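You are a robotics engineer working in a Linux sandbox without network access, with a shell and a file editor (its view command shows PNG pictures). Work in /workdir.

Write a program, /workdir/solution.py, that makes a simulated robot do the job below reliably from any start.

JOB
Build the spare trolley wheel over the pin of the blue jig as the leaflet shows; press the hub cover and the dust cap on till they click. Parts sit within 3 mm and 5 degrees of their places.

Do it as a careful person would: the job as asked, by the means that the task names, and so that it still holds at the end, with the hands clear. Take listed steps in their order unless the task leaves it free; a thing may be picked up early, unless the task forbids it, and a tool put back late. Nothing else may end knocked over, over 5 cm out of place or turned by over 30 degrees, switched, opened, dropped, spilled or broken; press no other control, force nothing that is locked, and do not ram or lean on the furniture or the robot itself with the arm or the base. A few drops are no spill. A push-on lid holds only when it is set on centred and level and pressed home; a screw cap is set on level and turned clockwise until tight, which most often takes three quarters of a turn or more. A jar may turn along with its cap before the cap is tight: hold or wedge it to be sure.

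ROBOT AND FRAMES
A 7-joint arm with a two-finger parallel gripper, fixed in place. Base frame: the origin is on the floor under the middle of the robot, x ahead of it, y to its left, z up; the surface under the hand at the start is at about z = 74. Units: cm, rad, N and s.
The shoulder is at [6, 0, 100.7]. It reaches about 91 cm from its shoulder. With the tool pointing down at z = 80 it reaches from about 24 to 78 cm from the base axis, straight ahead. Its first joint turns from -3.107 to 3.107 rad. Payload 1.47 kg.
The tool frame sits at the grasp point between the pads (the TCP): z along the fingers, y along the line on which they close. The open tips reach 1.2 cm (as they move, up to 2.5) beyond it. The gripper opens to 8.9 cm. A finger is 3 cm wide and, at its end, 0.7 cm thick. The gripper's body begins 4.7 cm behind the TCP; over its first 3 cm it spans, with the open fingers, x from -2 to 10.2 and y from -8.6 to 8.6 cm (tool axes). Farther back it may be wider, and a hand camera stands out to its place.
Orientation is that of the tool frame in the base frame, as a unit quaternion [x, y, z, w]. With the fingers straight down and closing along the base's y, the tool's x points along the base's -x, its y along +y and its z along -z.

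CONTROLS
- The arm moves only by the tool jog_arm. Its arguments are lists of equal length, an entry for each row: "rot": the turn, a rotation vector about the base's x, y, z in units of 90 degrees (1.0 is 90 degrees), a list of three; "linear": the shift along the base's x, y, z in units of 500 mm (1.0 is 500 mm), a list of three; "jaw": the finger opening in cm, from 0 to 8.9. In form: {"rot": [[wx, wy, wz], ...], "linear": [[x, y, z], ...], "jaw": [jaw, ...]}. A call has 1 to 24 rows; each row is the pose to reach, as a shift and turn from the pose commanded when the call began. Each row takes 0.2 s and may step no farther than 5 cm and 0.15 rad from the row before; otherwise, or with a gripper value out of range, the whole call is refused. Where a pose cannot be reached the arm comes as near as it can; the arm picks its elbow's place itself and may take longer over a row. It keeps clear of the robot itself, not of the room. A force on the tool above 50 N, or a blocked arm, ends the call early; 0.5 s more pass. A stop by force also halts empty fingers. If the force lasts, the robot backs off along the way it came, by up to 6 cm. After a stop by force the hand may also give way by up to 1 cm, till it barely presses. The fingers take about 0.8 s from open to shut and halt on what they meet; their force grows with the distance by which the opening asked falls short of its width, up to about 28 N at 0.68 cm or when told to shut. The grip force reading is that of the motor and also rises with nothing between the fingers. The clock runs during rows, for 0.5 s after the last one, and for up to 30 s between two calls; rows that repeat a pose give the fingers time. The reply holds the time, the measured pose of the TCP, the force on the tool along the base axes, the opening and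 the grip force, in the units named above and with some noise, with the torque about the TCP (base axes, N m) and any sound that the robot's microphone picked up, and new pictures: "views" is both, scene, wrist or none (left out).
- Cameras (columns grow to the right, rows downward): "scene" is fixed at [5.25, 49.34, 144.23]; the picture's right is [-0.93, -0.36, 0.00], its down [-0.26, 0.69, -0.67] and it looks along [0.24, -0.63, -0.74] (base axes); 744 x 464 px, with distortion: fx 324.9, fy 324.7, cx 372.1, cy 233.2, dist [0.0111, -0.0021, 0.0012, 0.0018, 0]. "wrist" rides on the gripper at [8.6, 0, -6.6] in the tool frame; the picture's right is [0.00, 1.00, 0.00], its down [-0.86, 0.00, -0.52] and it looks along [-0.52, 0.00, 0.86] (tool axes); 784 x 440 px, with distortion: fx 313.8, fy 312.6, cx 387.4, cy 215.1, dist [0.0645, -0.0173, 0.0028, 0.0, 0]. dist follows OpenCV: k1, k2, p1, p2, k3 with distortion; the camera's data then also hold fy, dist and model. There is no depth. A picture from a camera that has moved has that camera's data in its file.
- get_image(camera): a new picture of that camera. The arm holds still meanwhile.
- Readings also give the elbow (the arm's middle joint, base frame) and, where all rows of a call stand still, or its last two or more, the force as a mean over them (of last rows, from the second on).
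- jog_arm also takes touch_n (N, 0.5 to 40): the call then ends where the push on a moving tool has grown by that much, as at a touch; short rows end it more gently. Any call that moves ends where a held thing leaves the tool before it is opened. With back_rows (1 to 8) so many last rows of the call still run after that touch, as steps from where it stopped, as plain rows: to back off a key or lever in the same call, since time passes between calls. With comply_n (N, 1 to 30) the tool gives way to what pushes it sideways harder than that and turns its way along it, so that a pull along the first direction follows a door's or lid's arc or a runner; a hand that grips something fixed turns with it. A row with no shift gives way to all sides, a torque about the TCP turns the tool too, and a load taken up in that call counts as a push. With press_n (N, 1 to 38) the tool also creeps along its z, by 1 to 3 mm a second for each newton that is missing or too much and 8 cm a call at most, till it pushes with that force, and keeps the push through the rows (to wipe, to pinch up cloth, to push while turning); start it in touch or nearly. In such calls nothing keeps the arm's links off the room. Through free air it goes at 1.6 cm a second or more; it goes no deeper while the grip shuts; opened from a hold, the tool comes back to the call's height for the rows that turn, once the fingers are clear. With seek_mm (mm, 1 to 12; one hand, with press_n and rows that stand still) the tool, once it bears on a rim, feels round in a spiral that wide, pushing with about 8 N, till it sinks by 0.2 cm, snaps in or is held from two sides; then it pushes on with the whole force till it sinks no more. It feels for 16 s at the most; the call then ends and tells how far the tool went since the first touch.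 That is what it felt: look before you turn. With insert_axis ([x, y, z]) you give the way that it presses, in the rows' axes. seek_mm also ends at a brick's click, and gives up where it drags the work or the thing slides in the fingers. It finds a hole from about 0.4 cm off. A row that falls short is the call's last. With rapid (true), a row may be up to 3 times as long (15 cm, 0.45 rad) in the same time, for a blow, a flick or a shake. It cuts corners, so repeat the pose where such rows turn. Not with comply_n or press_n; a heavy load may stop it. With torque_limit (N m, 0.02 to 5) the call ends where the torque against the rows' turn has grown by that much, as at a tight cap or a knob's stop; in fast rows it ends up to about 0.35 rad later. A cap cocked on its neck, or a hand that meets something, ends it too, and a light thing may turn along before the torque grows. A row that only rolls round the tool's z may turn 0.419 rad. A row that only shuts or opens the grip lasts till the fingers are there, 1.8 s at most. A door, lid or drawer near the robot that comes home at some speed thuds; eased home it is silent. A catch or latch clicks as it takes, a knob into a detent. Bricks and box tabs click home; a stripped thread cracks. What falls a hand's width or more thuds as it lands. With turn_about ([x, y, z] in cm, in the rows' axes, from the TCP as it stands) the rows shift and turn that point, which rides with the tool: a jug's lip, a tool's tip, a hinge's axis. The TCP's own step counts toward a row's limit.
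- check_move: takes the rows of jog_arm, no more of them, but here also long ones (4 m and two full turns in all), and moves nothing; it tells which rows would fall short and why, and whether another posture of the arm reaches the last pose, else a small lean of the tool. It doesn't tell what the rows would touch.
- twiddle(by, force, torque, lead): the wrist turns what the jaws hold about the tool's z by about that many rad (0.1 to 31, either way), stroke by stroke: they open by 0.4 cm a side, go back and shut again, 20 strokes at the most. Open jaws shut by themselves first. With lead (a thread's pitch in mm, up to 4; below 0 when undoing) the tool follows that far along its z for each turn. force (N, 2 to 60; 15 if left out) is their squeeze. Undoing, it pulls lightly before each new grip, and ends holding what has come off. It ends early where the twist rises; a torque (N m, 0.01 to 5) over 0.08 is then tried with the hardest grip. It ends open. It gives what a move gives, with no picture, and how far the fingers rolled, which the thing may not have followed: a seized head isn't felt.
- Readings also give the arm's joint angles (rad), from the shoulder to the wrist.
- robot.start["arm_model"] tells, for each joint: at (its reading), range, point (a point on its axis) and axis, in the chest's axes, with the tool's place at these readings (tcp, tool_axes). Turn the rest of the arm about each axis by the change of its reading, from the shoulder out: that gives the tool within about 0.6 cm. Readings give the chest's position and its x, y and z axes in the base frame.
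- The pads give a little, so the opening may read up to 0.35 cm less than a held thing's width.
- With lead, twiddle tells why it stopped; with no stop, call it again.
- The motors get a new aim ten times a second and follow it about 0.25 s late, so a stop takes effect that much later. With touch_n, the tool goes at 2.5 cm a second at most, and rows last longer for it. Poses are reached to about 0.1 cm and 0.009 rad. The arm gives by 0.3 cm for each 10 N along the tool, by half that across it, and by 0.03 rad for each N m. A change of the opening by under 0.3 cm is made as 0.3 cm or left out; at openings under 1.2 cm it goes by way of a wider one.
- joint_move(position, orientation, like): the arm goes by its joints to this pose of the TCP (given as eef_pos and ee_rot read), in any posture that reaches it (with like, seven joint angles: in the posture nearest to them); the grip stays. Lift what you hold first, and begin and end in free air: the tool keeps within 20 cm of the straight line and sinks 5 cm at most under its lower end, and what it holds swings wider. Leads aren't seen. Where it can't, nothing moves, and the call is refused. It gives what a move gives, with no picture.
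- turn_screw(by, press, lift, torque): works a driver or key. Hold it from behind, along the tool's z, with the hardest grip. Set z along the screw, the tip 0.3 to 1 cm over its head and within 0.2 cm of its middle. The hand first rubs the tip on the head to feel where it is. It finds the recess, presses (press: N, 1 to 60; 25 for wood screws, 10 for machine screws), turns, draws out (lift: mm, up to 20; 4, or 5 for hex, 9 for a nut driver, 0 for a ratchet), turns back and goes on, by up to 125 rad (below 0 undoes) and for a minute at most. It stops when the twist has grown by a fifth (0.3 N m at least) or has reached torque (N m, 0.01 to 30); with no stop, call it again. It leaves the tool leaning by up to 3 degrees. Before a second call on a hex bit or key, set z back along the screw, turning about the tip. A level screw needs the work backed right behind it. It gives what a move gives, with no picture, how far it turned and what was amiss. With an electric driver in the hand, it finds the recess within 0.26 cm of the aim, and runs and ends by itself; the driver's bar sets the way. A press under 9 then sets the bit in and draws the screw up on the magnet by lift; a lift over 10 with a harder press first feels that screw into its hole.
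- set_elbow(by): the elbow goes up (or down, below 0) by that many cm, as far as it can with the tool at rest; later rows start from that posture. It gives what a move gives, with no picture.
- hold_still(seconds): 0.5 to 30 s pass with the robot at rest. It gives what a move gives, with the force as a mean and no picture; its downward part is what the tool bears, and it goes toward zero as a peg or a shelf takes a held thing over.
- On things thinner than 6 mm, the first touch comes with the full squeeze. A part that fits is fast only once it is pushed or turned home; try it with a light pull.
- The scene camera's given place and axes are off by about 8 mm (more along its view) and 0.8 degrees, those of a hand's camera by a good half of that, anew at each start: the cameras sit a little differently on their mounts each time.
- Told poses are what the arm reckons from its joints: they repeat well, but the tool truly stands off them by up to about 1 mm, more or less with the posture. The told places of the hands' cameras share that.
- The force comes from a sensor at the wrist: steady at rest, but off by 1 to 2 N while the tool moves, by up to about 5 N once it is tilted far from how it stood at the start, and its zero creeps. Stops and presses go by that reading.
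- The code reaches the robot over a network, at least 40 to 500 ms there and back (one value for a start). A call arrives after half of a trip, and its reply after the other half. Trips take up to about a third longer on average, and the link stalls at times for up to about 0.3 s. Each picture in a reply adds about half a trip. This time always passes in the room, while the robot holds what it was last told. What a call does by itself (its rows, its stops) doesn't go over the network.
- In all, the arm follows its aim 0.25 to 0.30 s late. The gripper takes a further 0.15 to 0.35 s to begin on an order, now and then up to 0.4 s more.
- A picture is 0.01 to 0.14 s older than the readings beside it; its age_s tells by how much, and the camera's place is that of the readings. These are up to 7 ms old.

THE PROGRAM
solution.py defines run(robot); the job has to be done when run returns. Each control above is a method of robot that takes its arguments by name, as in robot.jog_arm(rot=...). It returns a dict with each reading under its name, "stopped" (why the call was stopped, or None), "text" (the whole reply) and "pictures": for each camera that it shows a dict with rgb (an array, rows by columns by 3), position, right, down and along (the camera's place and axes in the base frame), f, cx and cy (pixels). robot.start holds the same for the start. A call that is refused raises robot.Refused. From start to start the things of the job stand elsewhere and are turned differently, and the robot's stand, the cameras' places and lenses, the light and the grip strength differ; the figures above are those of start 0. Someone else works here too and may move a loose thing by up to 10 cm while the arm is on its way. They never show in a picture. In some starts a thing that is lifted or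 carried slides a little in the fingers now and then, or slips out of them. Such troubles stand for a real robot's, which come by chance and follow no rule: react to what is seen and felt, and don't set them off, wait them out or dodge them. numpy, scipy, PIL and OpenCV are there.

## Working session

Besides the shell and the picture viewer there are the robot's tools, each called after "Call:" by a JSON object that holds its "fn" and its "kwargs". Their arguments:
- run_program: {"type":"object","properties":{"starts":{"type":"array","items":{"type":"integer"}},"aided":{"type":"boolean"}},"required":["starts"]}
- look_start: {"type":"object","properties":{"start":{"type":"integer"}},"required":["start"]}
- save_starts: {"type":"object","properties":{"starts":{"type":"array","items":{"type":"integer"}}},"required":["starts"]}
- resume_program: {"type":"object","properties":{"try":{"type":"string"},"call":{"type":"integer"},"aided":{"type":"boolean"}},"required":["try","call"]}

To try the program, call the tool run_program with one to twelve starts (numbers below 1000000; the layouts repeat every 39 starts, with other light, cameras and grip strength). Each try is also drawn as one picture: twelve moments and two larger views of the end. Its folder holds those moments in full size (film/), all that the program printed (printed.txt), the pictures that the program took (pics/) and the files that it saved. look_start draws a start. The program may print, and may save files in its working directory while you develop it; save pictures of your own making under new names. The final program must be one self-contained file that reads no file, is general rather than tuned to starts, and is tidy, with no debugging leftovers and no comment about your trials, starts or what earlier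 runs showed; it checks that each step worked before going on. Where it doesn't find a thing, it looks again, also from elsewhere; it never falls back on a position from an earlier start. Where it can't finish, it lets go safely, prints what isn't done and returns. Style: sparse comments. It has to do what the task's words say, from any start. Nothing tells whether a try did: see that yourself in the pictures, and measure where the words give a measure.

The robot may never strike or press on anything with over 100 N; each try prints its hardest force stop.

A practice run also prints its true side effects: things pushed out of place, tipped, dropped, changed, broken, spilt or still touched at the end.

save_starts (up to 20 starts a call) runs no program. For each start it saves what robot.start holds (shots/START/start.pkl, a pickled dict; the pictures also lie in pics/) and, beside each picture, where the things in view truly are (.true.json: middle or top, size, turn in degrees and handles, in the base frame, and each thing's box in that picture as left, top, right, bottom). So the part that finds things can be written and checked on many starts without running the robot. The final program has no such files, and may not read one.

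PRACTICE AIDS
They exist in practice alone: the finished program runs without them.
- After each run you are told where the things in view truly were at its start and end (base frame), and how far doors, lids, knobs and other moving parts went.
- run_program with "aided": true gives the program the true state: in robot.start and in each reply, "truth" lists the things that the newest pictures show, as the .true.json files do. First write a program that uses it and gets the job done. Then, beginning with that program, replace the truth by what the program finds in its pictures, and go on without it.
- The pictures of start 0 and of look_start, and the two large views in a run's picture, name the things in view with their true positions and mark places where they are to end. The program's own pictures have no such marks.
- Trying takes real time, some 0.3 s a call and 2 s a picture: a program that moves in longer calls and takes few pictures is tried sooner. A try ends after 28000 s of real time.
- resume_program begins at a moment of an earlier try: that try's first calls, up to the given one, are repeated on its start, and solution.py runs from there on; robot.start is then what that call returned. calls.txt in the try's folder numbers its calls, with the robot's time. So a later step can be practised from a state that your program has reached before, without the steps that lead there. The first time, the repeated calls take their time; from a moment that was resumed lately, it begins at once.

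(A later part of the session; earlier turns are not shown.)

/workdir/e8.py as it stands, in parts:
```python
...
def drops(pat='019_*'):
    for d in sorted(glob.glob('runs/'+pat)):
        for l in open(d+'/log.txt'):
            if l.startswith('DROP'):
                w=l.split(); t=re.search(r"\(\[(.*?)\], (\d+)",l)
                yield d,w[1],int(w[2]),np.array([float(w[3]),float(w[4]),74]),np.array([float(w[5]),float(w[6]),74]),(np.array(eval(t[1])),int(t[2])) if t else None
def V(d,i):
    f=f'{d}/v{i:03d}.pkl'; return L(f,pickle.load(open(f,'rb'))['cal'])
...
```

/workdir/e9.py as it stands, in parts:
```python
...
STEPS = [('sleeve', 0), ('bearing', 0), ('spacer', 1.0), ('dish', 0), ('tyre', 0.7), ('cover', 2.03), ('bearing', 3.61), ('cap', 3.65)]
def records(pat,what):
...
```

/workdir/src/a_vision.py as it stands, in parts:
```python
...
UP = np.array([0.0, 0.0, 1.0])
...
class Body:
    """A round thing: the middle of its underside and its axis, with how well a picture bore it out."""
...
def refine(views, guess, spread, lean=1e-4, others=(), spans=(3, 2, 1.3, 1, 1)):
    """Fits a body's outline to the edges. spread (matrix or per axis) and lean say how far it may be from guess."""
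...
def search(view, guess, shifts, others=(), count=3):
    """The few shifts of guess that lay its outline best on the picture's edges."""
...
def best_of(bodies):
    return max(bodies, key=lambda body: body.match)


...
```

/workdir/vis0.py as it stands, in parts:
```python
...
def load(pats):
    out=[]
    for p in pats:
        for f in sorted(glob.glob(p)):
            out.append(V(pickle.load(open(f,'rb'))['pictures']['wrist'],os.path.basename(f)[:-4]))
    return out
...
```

```bash
cd /workdir && cat src/d_job.py src/y_dev.py
```

```text
PLATE = TABLE + 1.2
PIN_TIP = TABLE + HEIGHT['jig']
# Width between the pads, height of the fingers' lowest corner, rise of their end allowed at the part, shift sideways.
GRIP = {'sleeve': (1.2, 2.6, 0.9, 0), 'bearing': (3.2, 0.17, 0.1, 0), 'spacer': (1.8, 0.6, 0.6, 0), 'dish': (4.0, 1.2, 0.6, 0),
        'tyre': (1.75, 1.35, 0.1, 5.4), 'cover': (4.4, 1.72, 0.1, 0), 'cap': (5.07, 0.2, 0.2, 0)}
# The leaflet's order: each part with its seat above the jig's plate.
STEPS = [('sleeve', 0), ('bearing', 0), ('spacer', 1.0), ('dish', 0), ('tyre', 0.7), ('cover', 2.03), ('bearing', 3.61), ('cap', 3.65)]
# Views of the jig for the camera's calibration: the tool's turn, and its place from the jig in its own axes.
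CALIBRATION = [(0, (0, 0, -24)), (0, (-7, 0, -11)), (-1.3, (0, 0, -11)), (0, (-2, 10, -11)), (0, (-2, -10, -11)),
               (1.3, (0, 0, -11)), (0, (4, 0, -11))]
CLICKS = ('cover', 'cap')
# For pressing a part home: the opening, the height of the face that the finger tips bear on, and the most force.
PRESS = {'bearing': (1.7, 1.0, 40), 'dish': (2.4, 3.0, 35), 'tyre': (OPEN, 2.46, 30), 'cover': (5.2, 1.58, 42), 'cap': (2.4, 1.32, 42)}


class Stuck(Exception):
    pass


def flat_distance(a, b):
    return float(np.linalg.norm((a - b)[:2]))


def clearance(place, axes, opening, points):
    """Least distance from the hand to these points."""
    q, half, tip = (points - place) @ axes, opening / 2, tip_reach(opening)
    q[:, 1] = abs(q[:, 1])
    boxes = [((-1.5, half, -5), (1.5, half + 0.7, tip)), ((-1.5, half, -5), (1.5, half + 1.3, tip - 1.9)),
             ((-1.7, 0, -5), (1.7, half + 2.9, tip - 4.3)), ((-1.7, 0, -5), (1.7, half + 4.5, tip - 5.6)),
             ((-2, 0, -20), (10.2, 8.6, -4.7))]
    return min(np.linalg.norm(q - np.clip(q, low, high), axis=1).min() for low, high in boxes)


def grip_place(part, axes, side):
    width, low, rise, shift = GRIP[part.kind]
    slope = abs(axes[2, 0])
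    inset = min(1.5, rise / (slope + 1e-6))
    return part.base + UP * (low + inset * slope) - axes @ [inset - 1.5, side * shift, tip_reach(width)]


class Job:
    def __init__(self, robot):
        self.arm = Arm(robot)
        self.stack, self.loose = [], []

    def overview(self, bearing, distance=57):
        place = np.array([SHOULDER[0] + distance * np.cos(bearing), distance * np.sin(bearing), TABLE + 31])
        if self.arm.swung:
            self.travel(place, attitude(bearing, 0.5))
        else:
            self.arm.swing(place, attitude(bearing, 0.5))
        return self.arm.look()

    def travel(self, place, axes, above=PIN_TIP + 6):
        """Up, across and down."""
        arm = self.arm
        level = max(above, min(arm.place[2], place[2]))
        way = [(np.r_[arm.place[:2], max(level, arm.place[2])], arm.axes), (np.r_[place[:2], max(level, place[2])], axes), (place, axes)]
        return all(arm.go(p, a) for p, a in way if np.linalg.norm(p - arm.place) + np.linalg.norm(a - arm.axes) > 1e-3)

    def find_jig(self):
        arm = self.arm
        for bearing in (0.3, -0.25, 0.8, -0.8, 0.05, 1.3, -1.3):
            jig = TopView(self.overview(bearing)).spots('jig', TABLE, 1)[0]
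            log('jig', show(jig))  #DEV
            if jig.match < 0.3:
                continue
            views = [self.overview(bearing_of(jig.base))]
            for spin, offset in CALIBRATION:
                axes = attitude(bearing_of(jig.base) + spin)
                arm.go(jig.base + axes @ offset, axes)
                views.append(arm.look())
            correction, jig = calibrate(views, jig)
            log('cal', correction * [1, 1, 1, 100, 100, 100], show(jig))  #DEV
            if jig.match > 0.7:
                arm.correction, self.stack = correction, [jig]
                return
        raise Stuck('the blue jig was not found')

    def survey(self, kinds, looks):
        """Lists where loose parts of these kinds seem to lie."""
        found, self.tops = [], []
        for spin, distance in looks:
            top = TopView(self.overview(bearing_of(self.stack[0].base) + spin, distance))
            self.tops.append(top)
            for kind in kinds:
                found += top.spots(kind, PLATE if kind == 'sleeve' else TABLE, 3)
        self.loose = [part for part in self.loose if part.kind not in kinds]
        for part in sorted(found, key=lambda part: -part.match):
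            if part.match > 0.25 and all(flat_distance(part.base, other.base) > 3 for other in self.loose + self.stack):
                self.loose.append(part)
        log('loose', *[f'{p.kind} {p.base[:2].round()} {p.match:.2f};' for p in self.loose])  #DEV

    def plan_grip(self, part):
        """The tool pose that is in reach, keeps clear of the other things and leans least."""
        others = [body for body in self.stack + self.loose if body.match > 0.4 and flat_distance(body.base, part.base) > 2]
        points = np.vstack([body.outline(part.base + UP * 9)[0] for body in others + self.stack[:1]])
        distance, width = flat_distance(part.base, SHOULDER), GRIP[part.kind][0]
        options = []
        for spin in np.arange(-8, 9) * 0.2:
            for lean in np.arange(0, 0.81, 0.05):
                axes = attitude(bearing_of(part.base) + spin, lean)
                for side in (1, -1) if GRIP[part.kind][3] else (1,):
                    place = grip_place(part, axes, side)
                    cost = lean + 0.1 * abs(spin) + 2 * max(0, (distance - 66) / 30 - lean)
                    cost += max(0, 1.5 - spare_reach(place, axes))
                    cost += max(0, 1.2 - clearance(place, axes, width + 1.6, points))
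                    options.append((cost, axes, side))
        return min(options, key=lambda option: option[0])[1:]

    def close_look(self, guess):
        """Looks for the part from just above where it was seen."""
        axes, side = self.plan_grip(guess)
        self.arm.jaw = OPEN
        self.travel(grip_place(guess, axes, side) + UP * 10, axes)
        view = self.arm.look()
        spots = TopView(view).spots(guess.kind, guess.base[2], 3)
        found = [locate(view, spot, 0.4, self.stack, 0.05) for spot in spots
                 if spot.match > 0.2 and flat_distance(spot.base, self.stack[0].base) > 3]
        log('close', [round(s.match, 2) for s in spots], *[show(s) for s in found])  #DEV
        found = [part for part in found if part.match > 0.38]
        return min(found, key=lambda part: flat_distance(part.base, guess.base)) if found else None

    def seek(self, kind):
        for looks in ((), ((-0.3, 57), (0.3, 57)), ((0, 45), (-0.55, 52), (0.55, 52))):
            if looks:
                self.survey([kind], looks)
            for guess in sorted((part for part in self.loose if part.kind == kind), key=lambda part: -part.match):
                self.loose.remove(guess)
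                part = self.close_look(guess)
                if part:
                    return part
        raise Stuck(f'the {kind} was not found')

    def pick(self, part):
        """Grips the part and lifts it. Returns it in the tool's frame, or None."""
        arm, width = self.arm, GRIP[part.kind][0]
        axes, side = self.plan_grip(part)
        hover = UP * (HEIGHT[part.kind] - GRIP[part.kind][1] + 1.5)
        arm.jaw = width + 1.6
        self.travel(grip_place(part, axes, side) + hover, axes)
        seen = locate(arm.look(), part, 0.5, self.stack, 0.05)
        log('hover', show(seen), 'lean %.2f' % np.arcsin(axes[2, 0]), truth(arm, part.kind, seen))  #DEV
        if seen.match < 0.22:
            return None
        place = grip_place(seen, axes, side)
        if not (arm.go(place + hover) and arm.go(place, step=0.4, touch_n=6)):
            return None
        arm.grip(0)
        if abs(arm.width - width) > 0.4:
            return None
        held = seen.moved(arm.told[1].T, -arm.told[1].T @ arm.told[0])
        held.base[1] = side * GRIP[part.kind][3]
        arm.go(arm.place + UP * 2, step=0.7)
        return held if self.holds(held) else None

    def holds(self, held):
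        return abs(self.arm.width - GRIP[held.kind][0]) < 0.5

    def pose_for(self, held, point, spin=0.0):
        """The tool pose that stands the held part upright on point."""
        axes = attitude(bearing_of(self.stack[0].base) + spin, np.arctan2(held.axis[0], -held.axis[2]))
        axes = turn(np.cross(axes @ held.axis, UP)) @ axes
        return point - axes @ held.base, axes

    def sight(self, held):
        """Holds the part beside the pin and measures both in one picture."""
        arm, pin = self.arm, self.stack[0].base
        back = unit((pin - SHOULDER) * [1, 1, 0]) * (min(RADIUS[held.kind], 4) + 1)
        place, axes = self.pose_for(held, np.r_[pin[:2], PIN_TIP + 2] - back)
        self.travel(place, axes, place[2])
        if not self.holds(held):
            return None, pin
        view = arm.look()
        guess = held.moved(view.tool_axes, view.tool)
        seen = locate_held(view, guess)
        mates = [refine([view], body, (0.1, 0.1, 0.01), 1e-4, [seen] + [b for b in self.stack if b is not body]) for body in self.stack]
        log('sight', show(guess), '|', show(seen), seen.middle, truth(arm, held.kind, seen))  #DEV
        log('   mates', *[f'{m.kind} {(m.base - pin)[:2]} {m.match:.2f};' for m in mates])  #DEV
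        mate = best_of(mates[-2:])
        return seen.moved(view.tool_axes.T, -view.tool_axes.T @ view.tool), mate.base if mate.match > 0.35 else pin

    def work_down(self, pose, level_now, seat, limit, twist, click=False):
        """Pushes down step by step; against resistance the hand circles, and turns by twist for each step."""
        arm, clicks = self.arm, self.arm.clicks
        inward = unit((SHOULDER - arm.place) * [1, 1, 0])
        zero = arm.rest()[2]
        arm.go(*pose(seat - 0.3, 0), step=0.25, touch_n=3)
        aim = lowest = level_now()
        spin = force = idle = 0
        for count in range(70):
            if arm.clicks > clicks if click else level_now() < seat + 0.13:
                return True
            idle = idle + 1 if level_now() > lowest - 0.05 and force > 0.8 * limit else 0
            lowest = min(lowest, level_now())
            if idle > 6:
                return False
            drop = np.clip((limit - force) / 25, -0.3, 0.35)
            turning = twist * (force > 4) * (1 if count % 28 < 14 else -1)
            radius = 0.05 * idle + 0.07 * (force > 4)
            poses = []
            for k in (0.2, 0.4, 0.6, 0.8, 1, 1, 1) if radius else (0.5, 1, 1, 1):
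                place, axes = pose(aim - k * drop, spin + k * turning)
                phase = 2.5 * np.pi * k + count
                poses.append((place + 0.015 * force * inward + radius * (k < 1) * np.array([np.cos(phase), np.sin(phase), 0]), axes))
            arm.rows(poses)
            aim, spin, force = aim - drop, spin + turning, arm.force[2] - zero
            if arm.reply['stopped']:
                aim = level_now()
        return False

    def insert(self, held, seat):
        """Brings the held part down over the pin. Tells whether the pin is in its bore."""
        arm = self.arm
        level_now = lambda: (arm.told[0] + arm.told[1] @ held.base)[2] - PLATE
        for _ in range(3):
            held, pin = self.sight(held)
            if held is None:
                return False
            aim = pin[:2].copy()
            pose = lambda level, spin: self.pose_for(held, np.r_[aim, PLATE + level], spin)
            arm.go(*pose(PIN_TIP - PLATE + 2, 0))
            if arm.go(*pose(HEIGHT['sleeve'] + 0.3, 0), step=0.3, touch_n=3.5):
                for _ in range(3):
                    miss = (pin - arm.told[0] - arm.told[1] @ held.base)[:2]
                    if np.linalg.norm(miss) > 0.035:
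                        aim += 0.7 * miss
                        arm.go(*pose(HEIGHT['sleeve'] + 0.3, 0))
                arm.go(*pose(seat, 0), step=0.12, touch_n=3.5)
            log('lowered to', round(level_now(), 2))  #DEV
            if not self.holds(held):
                return False
            if level_now() < HEIGHT['sleeve'] + 0.3:
                if held.kind not in PRESS and level_now() > seat + 0.13:
                    self.work_down(pose, level_now, seat, 10, 0.08)
                    log('worked to', round(level_now(), 2))  #DEV
                return True
            arm.go(*pose(PIN_TIP - PLATE + 2, 0), step=1)
        return False

    def let_go(self):
        arm = self.arm
        arm.grip(arm.width + 1.2)
        self.rise(PIN_TIP + 5)

    def rise(self, height):
        for _ in range(3):
            if self.arm.place[2] < height - 0.1:
                self.arm.go(np.r_[self.arm.place[:2], height], step=1.5)

    def inspect(self, kind, seat):
        """The part as it sits on the pin."""
        arm, jig = self.arm, self.stack[0]
        arm.jaw = OPEN
        self.travel(jig.base + UP * 13, attitude(bearing_of(jig.base)), 0)
        view = arm.look()
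        guess = Body(kind, np.r_[jig.base[:2], PLATE + seat])
        starts = [guess] + search(view, guess, np.arange(-0.3, 6 - seat, 0.06)[:, None] * UP, self.stack)
        part = best_of(refine([view], start, (0.05, 0.05, 0.3), 0.05, self.stack) for start in starts)
        log('inspect', show(part), 'level', round(part.base[2] - PLATE, 2), truth(arm, kind, part))  #DEV
        return part

    def press(self, part, seat):
        """Presses the part on with both finger tips."""
        arm, jig = self.arm, self.stack[0]
        jaw, face, limit = PRESS[part.kind]
        twist = 0.1 * (part.kind not in CLICKS)
        above = PLATE + face + tip_reach(jaw)
        pose = lambda level, spin: (np.r_[jig.base[:2], above + level], attitude(bearing_of(jig.base) + spin - 5 * twist))
        level_now = lambda: arm.told[0][2] - above
        arm.jaw = jaw
        arm.go(pose(0, 0)[0] * [1, 1, 0] + UP * arm.place[2], pose(0, 0)[1])
        arm.go(*pose(part.base[2] - PLATE + 0.8 + RADIUS[part.kind] * np.sin(part.tilt), 0), step=0.5, touch_n=5)
        done = self.work_down(pose, level_now, seat, limit, twist, part.kind in CLICKS)
        log('pressed', done, round(level_now(), 2), arm.force)  #DEV
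        self.rise(PIN_TIP + 5)
        return done

    def free_spot(self, part):
        """The nearest bare place on the table that takes the part clear of the wheel."""
        radius, pin = RADIUS[part.kind], self.stack[0].base
        options = []
        for top in self.tops:
            points, room = top.points[::7, ::7], top.room(part)[::7, ::7] - radius
            distance = lambda point: np.linalg.norm(points - point[:2], axis=-1)
            for other in self.loose:
                if other.match > 0.4 and flat_distance(other.base, part.base) > 2:
                    room = np.minimum(room, distance(other.base) - RADIUS[other.kind] - radius)
            room = np.minimum(room, distance(pin) - RADIUS['tyre'] - radius)
            cost = distance(part.base) + 20 * np.maximum(3 - room, 0) + 5 * np.maximum(abs(distance(SHOULDER) - 52) - 12, 0)
            cost += 5 * np.maximum(distance(pin) - 22, 0)
            best = np.unravel_index(cost.argmin(), cost.shape)
            options.append((cost[best], room[best], *points[best]))
        log('spot', np.array(min(options)))  #DEV
        return np.r_[min(options)[2:], TABLE]

    def put_down(self, held, spot):
        arm = self.arm
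        shift = spot - (arm.told[0] + arm.told[1] @ held.base)
        self.travel(arm.place + shift + UP * 2, arm.axes, arm.place[2] + shift[2] + 4)
        arm.go(arm.place - UP * 2.3, step=0.4, touch_n=3)
        self.let_go()

    def make_room(self, kinds, radius):
        """Moves aside the loose parts that lie within radius of the pin."""
        pin = self.stack[0].base
        crowds = lambda part, gap: flat_distance(part.base, pin) < radius + RADIUS[part.kind] + gap
        for _ in range(6):
            self.survey(kinds, ((0.2, 57), (-0.2, 57)))
            near = [self.close_look(part) for part in self.loose if part.kind in kinds and crowds(part, 1.2)]
            near = [part for part in near if part and crowds(part, 0.8)]
            if not near:
                return
            log('NOTE room', near[0].kind)  #DEV
            spot = self.free_spot(near[0])
            held = self.pick(near[0])
            if held:
                self.put_down(held, spot)
            else:
                self.let_go()

    def fit(self, kind, seat):
        for attempt in range(5):
            log('STEP', kind, attempt); checkpoint(self)  #DEV
            part = self.seek(kind)
            held = self.pick(part)
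            done = held and self.insert(held, seat)
            self.let_go()
            if done:
                break
            self.loose.append(part)
        part = self.inspect(kind, seat)
        if kind in PRESS and (kind in CLICKS or part.base[2] > PLATE + seat + 0.2):
            self.press(part, seat)
            part = self.inspect(kind, seat)
        if abs(part.base[2] - PLATE - seat) > 0.4 or part.match < 0.3:
            raise Stuck(f'the {kind} is not seated')
        self.stack.append(Body(kind, np.r_[self.stack[0].base[:2], PLATE + seat]))

    def build(self):
        self.find_jig()
        self.survey(list(GRIP), ((0.25, 57), (-0.25, 57)))
        for kind, seat in STEPS:
            if kind == 'dish':
                self.make_room(['tyre', 'cover', 'bearing', 'cap'], RADIUS['dish'])
            if kind == 'tyre':
                self.make_room(['cover', 'bearing', 'cap'], RADIUS['tyre'])
            self.fit(kind, seat)


def run(robot):
    robot = Counted(robot)  #DEV
    try:
        Job(robot).build()
    except Stuck as trouble:
        print('Not done:', trouble)


import pickle  #DEV
np.set_printoptions(precision=2, suppress=True, linewidth=200)  #DEV
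LOG = open('log.txt', 'w')  #DEV
SHOTS = [0]  #DEV
def log(*a, **k): print(*a, **k, file=LOG, flush=True)  #DEV
def extra(r): return [l for l in r['text'].split('\n') if not l.startswith(('chest', 'elbow', 'joints allow', 'joint angles', 'ee_rot', 'time', 'eef', 'wrist', 'width', 'grip', 'mean'))]  #DEV
def keep(reply, arm):  #DEV
    d = dict(reply); d['state'] = {k: v for k, v in arm.reply.items() if k != 'pictures'}; d['cal'] = arm.correction; d['mount'] = arm.mount  #DEV
    pickle.dump(d, open('v%03d.pkl' % SHOTS[0], 'wb')); log('  picture', SHOTS[0]); SHOTS[0] += 1; arm.truth = reply.get('truth')  #DEV
def show(b): return f'{b.kind} {b.base} ax {np.degrees(b.axis[:2]).round(1)} m {b.match:.2f}'  #DEV
def truth(arm, kind, near=None):  #DEV
    t = [(t['centre'], t['tilt'], t['yaw']) for t in arm.truth or [] if t['name'].endswith(kind) or t['name'].startswith(kind)]  #DEV
    return ('TRUE', *(sorted(t, key=lambda t: np.linalg.norm(t[0] - near.middle))[:1] if near else t)) if t else ''  #DEV
CALLS = [0]  #DEV
class Counted:  #DEV
    def __init__(s, r): s.r = r; s.start = r.start; s.Refused = r.Refused  #DEV
    def __getattr__(s, n):  #DEV
        def f(**k): CALLS[0] += 1; return getattr(s.r, n)(**k)  #DEV
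        return f  #DEV
def checkpoint(job):  #DEV
    a = job.arm; P = lambda L: [(b.kind, b.base, b.axis, b.match) for b in L]  #DEV
    pickle.dump(dict(arm={k: v for k, v in a.__dict__.items() if k != 'robot'}, stack=P(job.stack), loose=P(job.loose)), open('state%03d.pkl' % CALLS[0], 'wb'))  #DEV
def revive(robot, path):  #DEV
    d = pickle.load(open(path, 'rb')); arm = Arm.__new__(Arm); arm.__dict__.update(d['arm']); arm.robot = Counted(robot); CALLS[0] = int(path[-7:-4])  #DEV
    job = Job.__new__(Job); job.arm = arm; job.stack = [Body(*b) for b in d['stack']]; job.loose = [Body(*b) for b in d['loose']]; return job  #DEV
```

```bash
cd /workdir && cat t.py e8.py e9.py e10.py x4.py sm.py lg.sh tr.py; ls; ls runs
```

```text
import sys,pickle,glob,os,json,time
exec(open('/workdir/src/a_vision.py').read()); exec(open('/workdir/src/b_find.py').read())
NAME={'axle sleeve':'sleeve','ball bearing':'bearing','spacer tube':'spacer','hub dish':'dish','wheel tyre':'tyre','hub cover':'cover','dust cap':'cap'}
np.set_printoptions(precision=3,suppress=True,linewidth=200)
a=np.radians(31.15)
MOUNT=(np.array([[0,1,0],[-np.cos(a),0,-np.sin(a)],[-np.sin(a),0,np.cos(a)]]).T,np.array([8.62,.04,-6.635]))
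CAL0=np.load('/workdir/cal0.npy')
def L(f,cal=CAL0):
    d=pickle.load(open(f,'rb')); return View(d['pictures']['wrist'],MOUNT,cal,d['state']['width'])
def draw(v,bodies,size=480,others=(),fingers=False,pad=.6):
    P=[v.project(v.outline(b,[o for o in list(bodies)+list(others) if o is not b])[0]) for b in bodies]; uv=np.vstack(P)
    m=(uv.min(0)+uv.max(0))/2; k=size/2/(np.ptp(uv,axis=0).max()*pad); A=np.array([[k,0,size/2-k*m[0]],[0,k,size/2-k*m[1]]])
    im=cv2.warpAffine((255*(v.rgb[:,:,::-1]/255.)**.6).astype(np.uint8),A,(size,size),flags=cv2.INTER_CUBIC)
    for p,c in zip(P,[(0,255,0),(0,0,255),(255,255,0),(255,0,255)]*3):
        for q in p@A[:,:2].T+A[:,2]: cv2.circle(im,(int(q[0]*4),int(q[1]*4)),4,c,-1,cv2.LINE_AA,2)
    return im
def sheet(tiles,n,name='/workdir/tmp/b.png'):
    tiles=list(tiles); tiles+=[tiles[0]*0]*(-len(tiles)%n)
    cv2.imwrite(name,np.vstack([np.hstack(tiles[i:i+n]) for i in range(0,len(tiles),n)]))
def show(b): return f'{b.kind} {b.base} ax {np.degrees(b.axis[:2])} m {b.match:.2f}'
exec(open('t.py').read())
import re
def drops(pat='019_*'):
    for d in sorted(glob.glob('runs/'+pat)):
        for l in open(d+'/log.txt'):
            if l.startswith('DROP'):
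                w=l.split(); t=re.search(r"\(\[(.*?)\], (\d+)",l)
                yield d,w[1],int(w[2]),np.array([float(w[3]),float(w[4]),74]),np.array([float(w[5]),float(w[6]),74]),(np.array(eval(t[1])),int(t[2])) if t else None
def V(d,i):
    f=f'{d}/v{i:03d}.pkl'; return L(f,pickle.load(open(f,'rb'))['cal'])
if sys.argv[0]=='e8.py':
  tiles=[]
  for d,k,i,drop,pin,t in drops():
    if t and t[1]>3:
        for j in (0,2):
            v=V(d,i+j); c=v.project(t[0]); s=int(np.linalg.norm(v.project(t[0]+[0,max(4.5,RADIUS[k]+2),0])-c))
            im=cv2.getRectSubPix(v.rgb[...,::-1].astype(np.uint8),(2*s,2*s),(float(c[0]),float(c[1]))); im=cv2.resize(im,(220,220),interpolation=cv2.INTER_CUBIC); cv2.putText(im,f'{k} {t[1]}',(3,14),0,.5,(0,255,0)); tiles.append(im)
  sheet(tiles,6)
exec(open("e8.py").read())
import collections
STEPS = [('sleeve', 0), ('bearing', 0), ('spacer', 1.0), ('dish', 0), ('tyre', 0.7), ('cover', 2.03), ('bearing', 3.61), ('cap', 3.65)]
def records(pat,what):
    for d in sorted(glob.glob('runs/'+pat)):
        n=-1; last=None
        for l in open(d+'/log.txt'):
            if l.startswith('cal'): pin=np.array(re.search(r'jig \[(.*?)\]',l)[1].split(),float)
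            if l.startswith('  picture'): i=int(l.split()[1])
            if l.startswith('STEP') and l.split()[2]=='0': n+=1
            if l.startswith(what):
                t=re.search(r"TRUE', \(\[(.*?)\], (\d+)",l); v=[np.array(x.split(),float) for x in re.findall(r'\[([-\d. ]+)\]',l)]
                ax=np.radians(v[1]); g=Body(STEPS[n][0],v[0],[*ax,np.sqrt(1-ax@ax)])
                yield d,i,n,pin,[Body('jig',pin)]+[Body(k,[*pin[:2],75.2+z]) for k,z in STEPS[:n]],g,(np.array(eval(t[1])),int(t[2])) if t else None
if sys.argv[0]=='e9.py':
  R=[r for r in records('018_*','sight') if r[-1]]; Vs=[V(r[0],r[1]) for r in R]
  for SWELL,AHEAD in ((1e-5,.15),(.015,.15),(.015,.05),(.03,.03)):
    E=collections.defaultdict(list)
    for (d,i,n,pin,stack,g,t),v in zip(R,Vs):
        tp=np.array([round(pin[0]-.5)+.5,round(pin[1])])
        s=refine([v],g,np.array([AHEAD*np.cross(UP,v.tool_axes[:,1]),.05*v.tool_axes[:,1],.15*UP]),.04,(),(2,1.3,1,1))
        M=[refine([v],b,(.1,.1,.01),1e-4,[s]+[o for o in stack if o is not b]) for b in stack]
        A=np.array([np.cross(UP,v.tool_axes[:,1])[:2],v.tool_axes[:2,1]])
        e=[A@((s.middle[:2]-m[:2])-(t[0][:2]-tp)) for m in (pin,M[:2][-1].base,best_of(M[-2:]).base)]
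        E[g.kind].append(np.r_[e[0],e[1],e[2],s.middle[2]-t[0][2],s.match,M[:2][-1].match])
    print(SWELL,AHEAD)
    for k,e in E.items(): e=np.array(e); print(f'{k:8}',(100*e.mean(0)).round().astype(int),(100*e.std(0)).round().astype(int)[:7],'max',(100*abs(e[:,2:4]).max()).round(),e[:,-2:].min(0))
exec(open('e9.py').read())
AHEAD=.05; tiles=[]
for d,i,n,pin,stack,g,t in records('01[78]_*','sight'):
    if g.kind not in('sleeve','tyre'): continue
    v=V(d,i); s=locate_held(v,g); A=np.array([np.cross(UP,v.tool_axes[:,1]),v.tool_axes[:,1],UP])
    print(d[-6:],g.kind,'guess err',A@(g.middle-t[0]),'seen err',A@(s.middle-t[0]),'tilt',round(np.degrees(s.tilt)),t[1],round(s.match,2),'side',np.sign((g.base-v.tool)@A[1]),v.opening)
    if g.kind=='sleeve': tiles.append(draw(v,[s],300,pad=.8))
sheet(tiles,6)

def run(robot):
    rng = np.random.default_rng(int(abs(robot.start['eef_pos'][0] * 100 + robot.start['pictures']['wrist']['f'] * 10)))
    robot = Counted(robot); job = Job(robot); arm = job.arm
    job.find_jig(); job.survey(list(GRIP), ((0.25, 57), (-0.25, 57)))
    for kind in ['sleeve', 'spacer', 'bearing', 'cap', 'cover', 'tyre', 'dish']:
        try: part = job.seek(kind)
        except Stuck: continue
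        held = job.pick(part)
        if not held: job.let_go(); continue
        pin = job.stack[0].base
        back = unit((pin - SHOULDER) * [1, 1, 0]) * (min(RADIUS[held.kind], 4) + 1)
        place, axes = job.pose_for(held, np.r_[pin[:2], PIN_TIP + 2] - back)
        arm.go(np.r_[arm.place[:2], place[2]])
        k = rng.uniform(0, .8); tip = turn(arm.axes[:, 1] * rng.uniform(-.3, .3))
        arm.go(arm.place + (place - arm.place) * k * .6, tip @ arm.axes)
        arm.jaw = arm.width + 1.0
        arm.go(arm.place + (place - arm.place) * .45, step=1.5)
        drop = arm.told[0] + arm.told[1] @ held.base; drop[2] = TABLE
        arm.jaw = OPEN
        for x, z in ((-3, 13), (5, 13), (-4, 26)):
            axes = attitude(bearing_of(drop), max(0, (flat_distance(drop, SHOULDER) - 60) / 30))
            job.travel(drop + axes @ [x, 0, -z], axes); arm.look()
        log('DROP', kind, SHOTS[0] - 3, *drop[:2].round(2), *pin[:2].round(2), truth(arm, kind, Body(kind, drop)))
import sys,re,glob,pickle,numpy as np
SEAT={'axle sleeve':[75.2],'ball bearing':[75.2,78.82],'spacer tube':[76.2],'hub dish':[75.2],'wheel tyre':[75.9],'hub cover':[77.23],'dust cap':[78.85]}
for d in sorted(glob.glob(f'runs/{sys.argv[1]}_*')):
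    L=open(d+'/log.txt').read().split('\n'); out=[]
    for l in L:
        if l.startswith('cal'): out.append(re.sub(' +',' ',l.split('jig')[0]))
        if l.startswith('STEP'): out.append('| '+l[5:9]+l[-1].strip('0')+':')
        if l.startswith('hover'): out.append('L'+re.search(r'lean (\S+)',l)[1][2:3])
        if 'left the tool' in l and out and not out[-1].startswith(('insp','press','snap')): out.append('LEFT@z'+re.search(r'\[ *\S+ +\S+ +([\d.]+)',l)[1])
        if l.startswith('sight'):
            v=[np.array(x.split(),float) for x in re.findall(r'\[([-\d. ]+)\]',l)]; m=re.findall(r'm (\d\.\d+)',l)
            if np.abs(v[2]-v[0]).max()>.15 or np.linalg.norm(v[3]-v[1])>2.5 or float(m[1])<.45: out.append(f'slid{(v[2]-v[0]).round(1)} tip{np.linalg.norm(v[3]-v[1]):.0f} m{m[1]}'.replace('-0.','-.').replace(' 0.',' .').replace('  ',' '))
            t=re.search(r"TRUE', \(\[(.*?)\], (\d+)",l)
            if t and (np.abs(v[4]-np.array(eval(t[1]))).max()>.17 or int(t[2])>2): out.append(f'err{(v[4]-np.array(eval(t[1]))).round(2)}/{t[2]}'.replace('-0.','-.').replace(' 0.',' .').replace('  ',' '))
        if l.startswith(('lowered','worked')): out.append(l.replace(' to ','')[:1]+l.split()[-1])
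        if l.startswith('pressed'): out.append('press'+l.split()[1][0]+l.split()[2]+'/'+re.search(r'([\d.]+) *\]',l)[1])
        if l.startswith('inspect'): out.append('insp'+re.search(r'level (\S+)',l)[1]+'m'+re.search(r' m (\S+)',l)[1])
        if 'heard' in l: out.append(l.split('heard: ')[1][:20])
        if l.startswith('NOTE'): out.append(l[5:])
        if 'out of reach' in l: out.append('REACH')
    print(d[5:],' '.join(out).replace('insp','i').replace('press','p').replace('m0.','m.')); t=open(d+'/printed.txt').read()[-300:].strip(); t and print('  >>',t)
#!/bin/bash
# condensed log
grep -vE "^ +[0-9]+ [0-9.]+ \[.*w [0-9.]+$|^  picture|force on the tool changed" runs/$1/log.txt | sed 's/; the commanded pose.*//; s/ax \[-\?0\. \+-\?0\.\] //g; s/  */ /g' | cut -c1-260
import pickle,glob,sys
run,names=sys.argv[1],sys.argv[2:]
for f in sorted(glob.glob(f'runs/{run}/v*.pkl')):
    d=pickle.load(open(f,'rb'))
    print(f[-7:-4],d['state']['time'],[(t['name'][-6:],t['centre'],t['tilt'],t['yaw']) for t in d.get('truth',[]) if any(n in t['name'] for n in names)])
__pycache__
ba0.py
build.sh
cal0.npy
devlib.py
e1.py
e10.py
e2.py
e3.py
e4.py
e5.py
e6.py
e7.py
e8.py
e9.py
ev.py
jigs.py
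kin.py
layouts.pkl
lg.sh
pfit.py
pics
prof.py
runs
shots
sm.py
sol_v1.py
sol_v2.py
solution.py
src
start0
t.py
tmp
tr.py
vis0.py
x1.py
x2.py
x3.py
x4.py
003_start0
004_start0
005_start0
006_start0
007_start0
008_start0
009_start0
010_start39
010_start41
010_start45
010_start46
010_start50
010_start58
010_start59
010_start62
010_start65
010_start67
010_start74
010_start76
011_start0
012_start0
013_start0
014_start0
015_start0
016_start0
017_start41
017_start45
017_start58
017_start59
018_start103
018_start104
018_start107
018_start112
018_start79
018_start81
018_start85
018_start94
018_start95
018_start96
018_start97
018_start98
019_start117
019_start119
019_start121
019_start122
019_start123
```

View /workdir/start0/pics/000_scene.png

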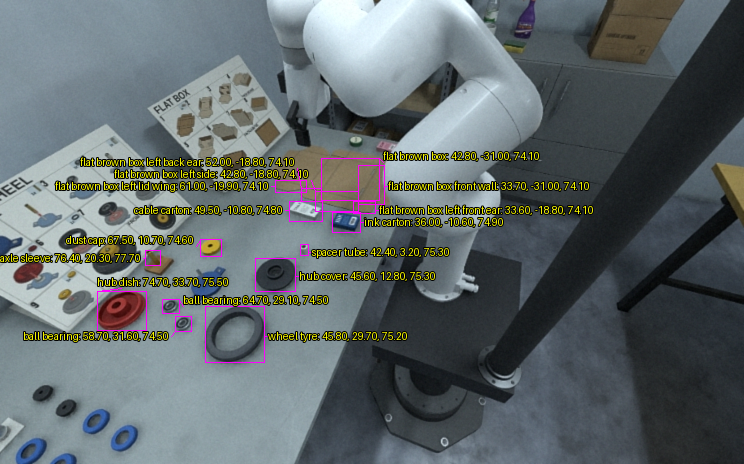

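```bash
cd /workdir && cat > e11.py <<'EOF'
exec(open('e9.py').read())
PLATE=75.2
def insp(view,kind,seat,stack):
    guess=Body(kind,np.r_[stack[0].base[:2],PLATE+seat])
    starts=[guess]+search(view,guess,np.arange(-0.3,6-seat,0.06)[:,None]*UP,stack)
    return best_of(refine([view],s,(0.05,0.05,0.3),0.05,stack) for s in starts)
P=collections.defaultdict(list);N=collections.defaultdict(list)
R=list(records('01[678]_*','inspect'))
for j,(d,i,n,pin,stack,g,t) in enumerate(R):
    v=V(d,i); b=insp(v,*STEPS[n],stack); last=j+1==len(R) or R[j+1][2]!=n
    P[n,last].append((b.match,b.base[2]-PLATE-STEPS[n][1],np.degrees(b.tilt)))
    if n<7 and last:
        b=insp(v,*STEPS[n+1],stack+[Body(STEPS[n][0],[*pin[:2],PLATE+STEPS[n][1]])]); N[n+1].append((b.match,b.base[2]-PLATE-STEPS[n+1][1],np.degrees(b.tilt)))
for k in sorted(P):
    e=np.array(P[k]); print('pos',STEPS[k[0]][0],k[1],len(e),'match',np.sort(e[:,0])[[0,min(1,len(e)-1),-1]],'level',e[:,1].min().round(2),e[:,1].max().round(2),'tilt',e[:,2].max().round(1))
for k in sorted(N):
    e=np.array(N[k]); print('neg',STEPS[k][0],len(e),e[np.argsort(-e[:,0])[:3]].round(2).tolist())
import pickle
s=pickle.load(open(glob.glob('shots/*/start.pkl')[0],'rb')); print([j['range'] for j in s['arm_model']['joints']] if 'joints' in s['arm_model'] else s['arm_model'])
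EOF
python e11.py; python - <<'EOF'
import pickle,numpy as np
L=pickle.load(open('/workdir/layouts.pkl','rb')); print(type(L)); k=list(L)[0] if isinstance(L,dict) else 0; print(L[k])
EOF
```

```text
pos sleeve True 17 match [0.171 0.629 0.797] level -0.1 0.1 tilt 1.3
pos bearing False 15 match [0.523 0.535 0.833] level 0.21 4.93 tilt 5.1
pos bearing True 16 match [0.465 0.486 0.809] level -0.12 0.08 tilt 1.9
pos spacer True 16 match [0.46  0.474 0.735] level -0.22 0.13 tilt 5.7
pos dish False 1 match [0.558 0.558 0.558] level 0.59 0.59 tilt 4.3
pos dish True 16 match [0.402 0.562 0.779] level -0.12 0.11 tilt 4.8
pos tyre True 15 match [0.333 0.475 0.674] level -0.15 0.08 tilt 1.7
pos cover False 15 match [0.3   0.339 0.648] level -0.22 0.24 tilt 1.3
pos cover True 15 match [0.366 0.421 0.701] level -0.21 0.19 tilt 1.0
pos bearing False 14 match [0.307 0.338 0.889] level 0.74 1.41 tilt 1.3
pos bearing True 15 match [0.277 0.494 0.873] level -0.08 1.13 tilt 1.8
pos cap False 14 match [0.785 0.796 0.88 ] level 0.05 0.31 tilt 0.6
pos cap True 14 match [0.674 0.793 0.889] level -0.03 0.17 tilt 1.3
neg bearing 17 [[0.23, 5.69, 1.36], [0.19, 5.65, 1.12], [0.16, 5.64, 0.84]]
neg spacer 16 [[0.42, -0.04, 0.65], [0.41, -0.08, 2.03], [0.4, 0.01, 1.07]]
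neg dish 16 [[0.14, -0.3, 0.79], [0.14, -0.01, 1.28], [0.11, 0.32, 0.93]]
neg tyre 16 [[0.15, -0.47, 0.45], [0.15, 0.89, 1.27], [0.1, 0.8, 0.46]]
neg cover 15 [[0.2, 0.77, 2.1], [0.2, 0.52, 1.18], [0.19, 0.68, 0.97]]
neg bearing 15 [[0.34, 0.1, 3.3], [0.34, 0.59, 4.08], [0.33, 0.58, 3.72]]
neg cap 15 [[0.3, -0.46, 3.27], [0.28, -0.41, 0.45], [0.27, 1.89, 0.58]]
{'at': [0.98629, -0.42464, -0.35343, 2.04971, -0.14364, 1.49418, -2.46755], 'range': [[-3.05433, 3.05433], [-2.02458, 2.05949], [-3.05433, 3.05433], [-0.05236, 3.15905], [-3.05433, 3.05433], [-1.65806, 3.10669], [-3.05433, 3.05433]], 'point': [[6.0, 0.0, 0.0], [6.0, 0.0, 0.0], [-0.66, -10.07, 26.7], [3.33, -7.33, 28.73], [31.18, 13.46, 33.75], [31.18, 13.46, 33.75], [37.13, 18.19, 24.04]], 'axis': [[0.0, 0.0, 1.0], [-0.8339, 0.5519, 0.0], [-0.2274, -0.3436, 0.9112], [-0.6083, 0.7808, 0.1426], [0.7796, 0.6215, -0.0768], [-0.6233, 0.7819, -0.0001], [-0.0002, -0.0002, -1.0]], 'slides': [False, False, False, False, False, False, False], 'tcp': [37.12, 18.19, 9.06], 'tool_axes': [[-1.0, 0.0011, 0.0002], [0.0011, 1.0, -0.0002], [-0.0002, -0.0002, -1.0]]}
<class 'dict'>
{'jig': array([60.225 , 21.1375, 75.2   ]), 'parts': [('axle sleeve', [76.4, 20.3, 77.7]), ('ball bearing', [58.7, 31.6, 74.5]), ('spacer tube', [42.4, 3.2, 75.3]), ('hub dish', [74.7, 33.7, 75.5]), ('wheel tyre', [45.8, 29.7, 75.2]), ('ball bearing', [64.7, 29.1, 74.5]), ('hub cover', [45.6, 12.8, 75.3]), ('dust cap', [67.5, 10.7, 74.6])], 'all': [{'name': 'axle sleeve', 'centre': [76.4, 20.3, 77.7], 'size': [1.2, 1.2, 5.1], 'yaw': -87.0, 'tilt': 0, 'foot_top_z': [75.2, 80.3], 'box': [145, 250, 160, 265]}, {'name': 'ball bearing', 'centre': [58.7, 31.6, 74.5], 'size': [3.2, 3.2, 1.0], 'yaw': -143.0, 'tilt': 0, 'foot_top_z': [74.0, 75.0], 'box': [175, 316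, 191, 331]}, {'name': 'spacer tube', 'centre': [42.4, 3.2, 75.3], 'size': [1.8, 1.8, 2.6], 'yaw': 119.0, 'tilt': 0, 'foot_top_z': [74.0, 76.6], 'box': [300, 244, 308, 255]}, {'name': 'hub dish', 'centre': [74.7, 33.7, 75.5], 'size': [9.9, 9.9, 3.0], 'yaw': -94.0, 'tilt': 0, 'foot_top_z': [74.0, 77.0], 'box': [97, 291, 146, 330]}, {'name': 'wheel tyre', 'centre': [45.8, 29.7, 75.2], 'size': [12.5, 12.5, 2.5], 'yaw': 98.0, 'tilt': 0, 'foot_top_z': [74.0, 76.5], 'box': [205, 306, 264, 362]}, {'name': 'ball bearing', 'centre': [64.7, 29.1, 74.5], 'size': [3.2, 3.2, 1.0], 'yaw': -161.0, 'tilt': 0, 'foot_top_z': [74.0, 75.0], 'box': [162, 299, 179, 313]}, {'name': 'hub cover', 'centre': [45.6, 12.8, 75.3], 'size': [9.9, 9.9, 2.6], 'yaw': -167.0, 'tilt': 0, 'foot_top_z': [74.0, 76.6], 'box': [255, 258, 295, 291]}, {'name': 'dust cap', 'centre': [67.5, 10.7, 74.6], 'size': [5.1, 5.1, 1.3], 'yaw': 67.0, 'tilt': 0, 'foot_top_z': [74.0, 75.3], 'box': [200, 239, 221, 256]}, {'name': 'ink carton', 'centre': [36.0, -10.6, 74.9], 'size': [4.8, 7.0, 1.8], 'yaw': -86.0, 'tilt': 0, 'foot_top_z': [74.0, 75.8], 'box': [332, 212, 360, 232]}, {'name': 'cable carton', 'centre': [49.5, -10.8, 74.8], 'size': [4.2, 8.8, 1.7], 'yaw': -93.0, 'tilt': 0, 'foot_top_z': [74.0, 75.7], 'box': [289, 201, 322, 221]}, {'name': 'flat brown box left side', 'centre': [42.8, -18.8, 74.1], 'moves': 'turns', 'axis': [1.0, 0.0, 0.0], 'pivot': [42.8, -21.3, 74.1], 'now': 0.0, 'shut_open': [90.0, 0.0], 'box': [315, 191, 358, 211]}, {'name': 'flat brown box left front ear', 'centre': [33.6, -18.8, 74.1], 'handles': [[31.3, -19.8, 74.1]], 'moves': 'turns', 'axis': [0.0, 1.0, 0.0], 'pivot': [36.5, -18.8, 74.1], 'now': -0.0, 'shut_open': [90.0, 0.0], 'box': [353, 201, 375, 213]}, {'name': 'flat brown box left back ear',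 'centre': [52.0, -18.8, 74.1], 'handles': [[54.1, -19.8, 74.1]], 'moves': 'turns', 'axis': [0.0, -1.0, 0.0], 'pivot': [49.2, -18.8, 74.1], 'now': 0.0, 'shut_open': [90.0, 0.0], 'box': [301, 188, 321, 201]}, {'name': 'flat brown box', 'centre': [42.8, -31.0, 74.1], 'size': [19.3, 13.3, 0.3], 'yaw': -90.0, 'tilt': 0, 'foot_top_z': [74.0, 74.3], 'box': [321, 158, 379, 200]}, {'name': 'flat brown box left lid wing', 'centre': [61.0, -19.9, 74.1], 'handles': [[62.1, -18.4, 74.1]], 'moves': 'turns', 'axis': [1.0, 0.0, 0.0], 'pivot': [60.7, -21.8, 74.1], 'now': 0.0, 'shut_open': [90.0, 0.0], 'box': [275, 180, 306, 192]}, {'name': 'flat brown box front wall', 'centre': [33.7, -31.0, 74.1], 'moves': 'turns', 'axis': [0.0, 1.0, 0.0], 'pivot': [36.2, -31.0, 74.1], 'now': -0.0, 'shut_open': [90.0, 0.0], 'box': [358, 165, 384, 204]}]}
```

```bash
cd /workdir && python e8.py && python - <<'EOF'
import sys; sys.argv=['x']
exec(open('/workdir/e8.py').read())
for d,k,i,drop,pin,t in drops():
    if k in('sleeve','spacer') or (t and t[1]>3): print(d[-3:],k,i,drop[:2],pin[:2],t)
EOF
```

```text
117 sleeve 13 [66.87 20.48] [60.49 21.  ] (array([71.6, 20.5, 76.5]), 0)
117 spacer 18 [49.75 11.59] [60.49 21.  ] (array([29.9,  5.5, 75.3]), 180)
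117 dish 43 [61.4  23.73] [60.49 21.  ] (array([68.8, 25.7, 75.8]), 7)
119 sleeve 13 [72.41 -1.26] [65.48  5.99] (array([73.8, -3. , 74.6]), 90)
119 spacer 18 [67.41  1.24] [65.48  5.99] (array([74.8, -7.9, 74.9]), 90)
121 sleeve 13 [62.91 21.1 ] [55.6  25.98] (array([63.9, 19.3, 74.6]), 90)
121 spacer 18 [54.76 21.32] [55.6  25.98] (array([50.8, 10. , 75.3]), 0)
122 sleeve 13 [60.59  1.31] [55.5   6.03] (array([61.7, -0.7, 74.6]), 90)
122 spacer 18 [49.68  2.46] [55.5   6.03] (array([39.7, -0.5, 75.3]), 180)
122 cap 28 [56.99 -6.82] [55.5   6.03] (array([ 64.5, -17.4,  74.6]), 180)
122 dish 43 [54.86 14.09] [55.5   6.03] (array([48. , 16.6, 75.5]), 180)
123 sleeve 13 [62.97 12.83] [60.46 16.03] (array([67.8, 10.8, 74.6]), 90)
123 spacer 18 [66.57  7.81] [60.46 16.03] (array([79.5,  7.3, 74.9]), 90)
123 cover 33 [51.97 10.8 ] [60.46 16.03] (array([50.7,  9.2, 76. ]), 9)
```

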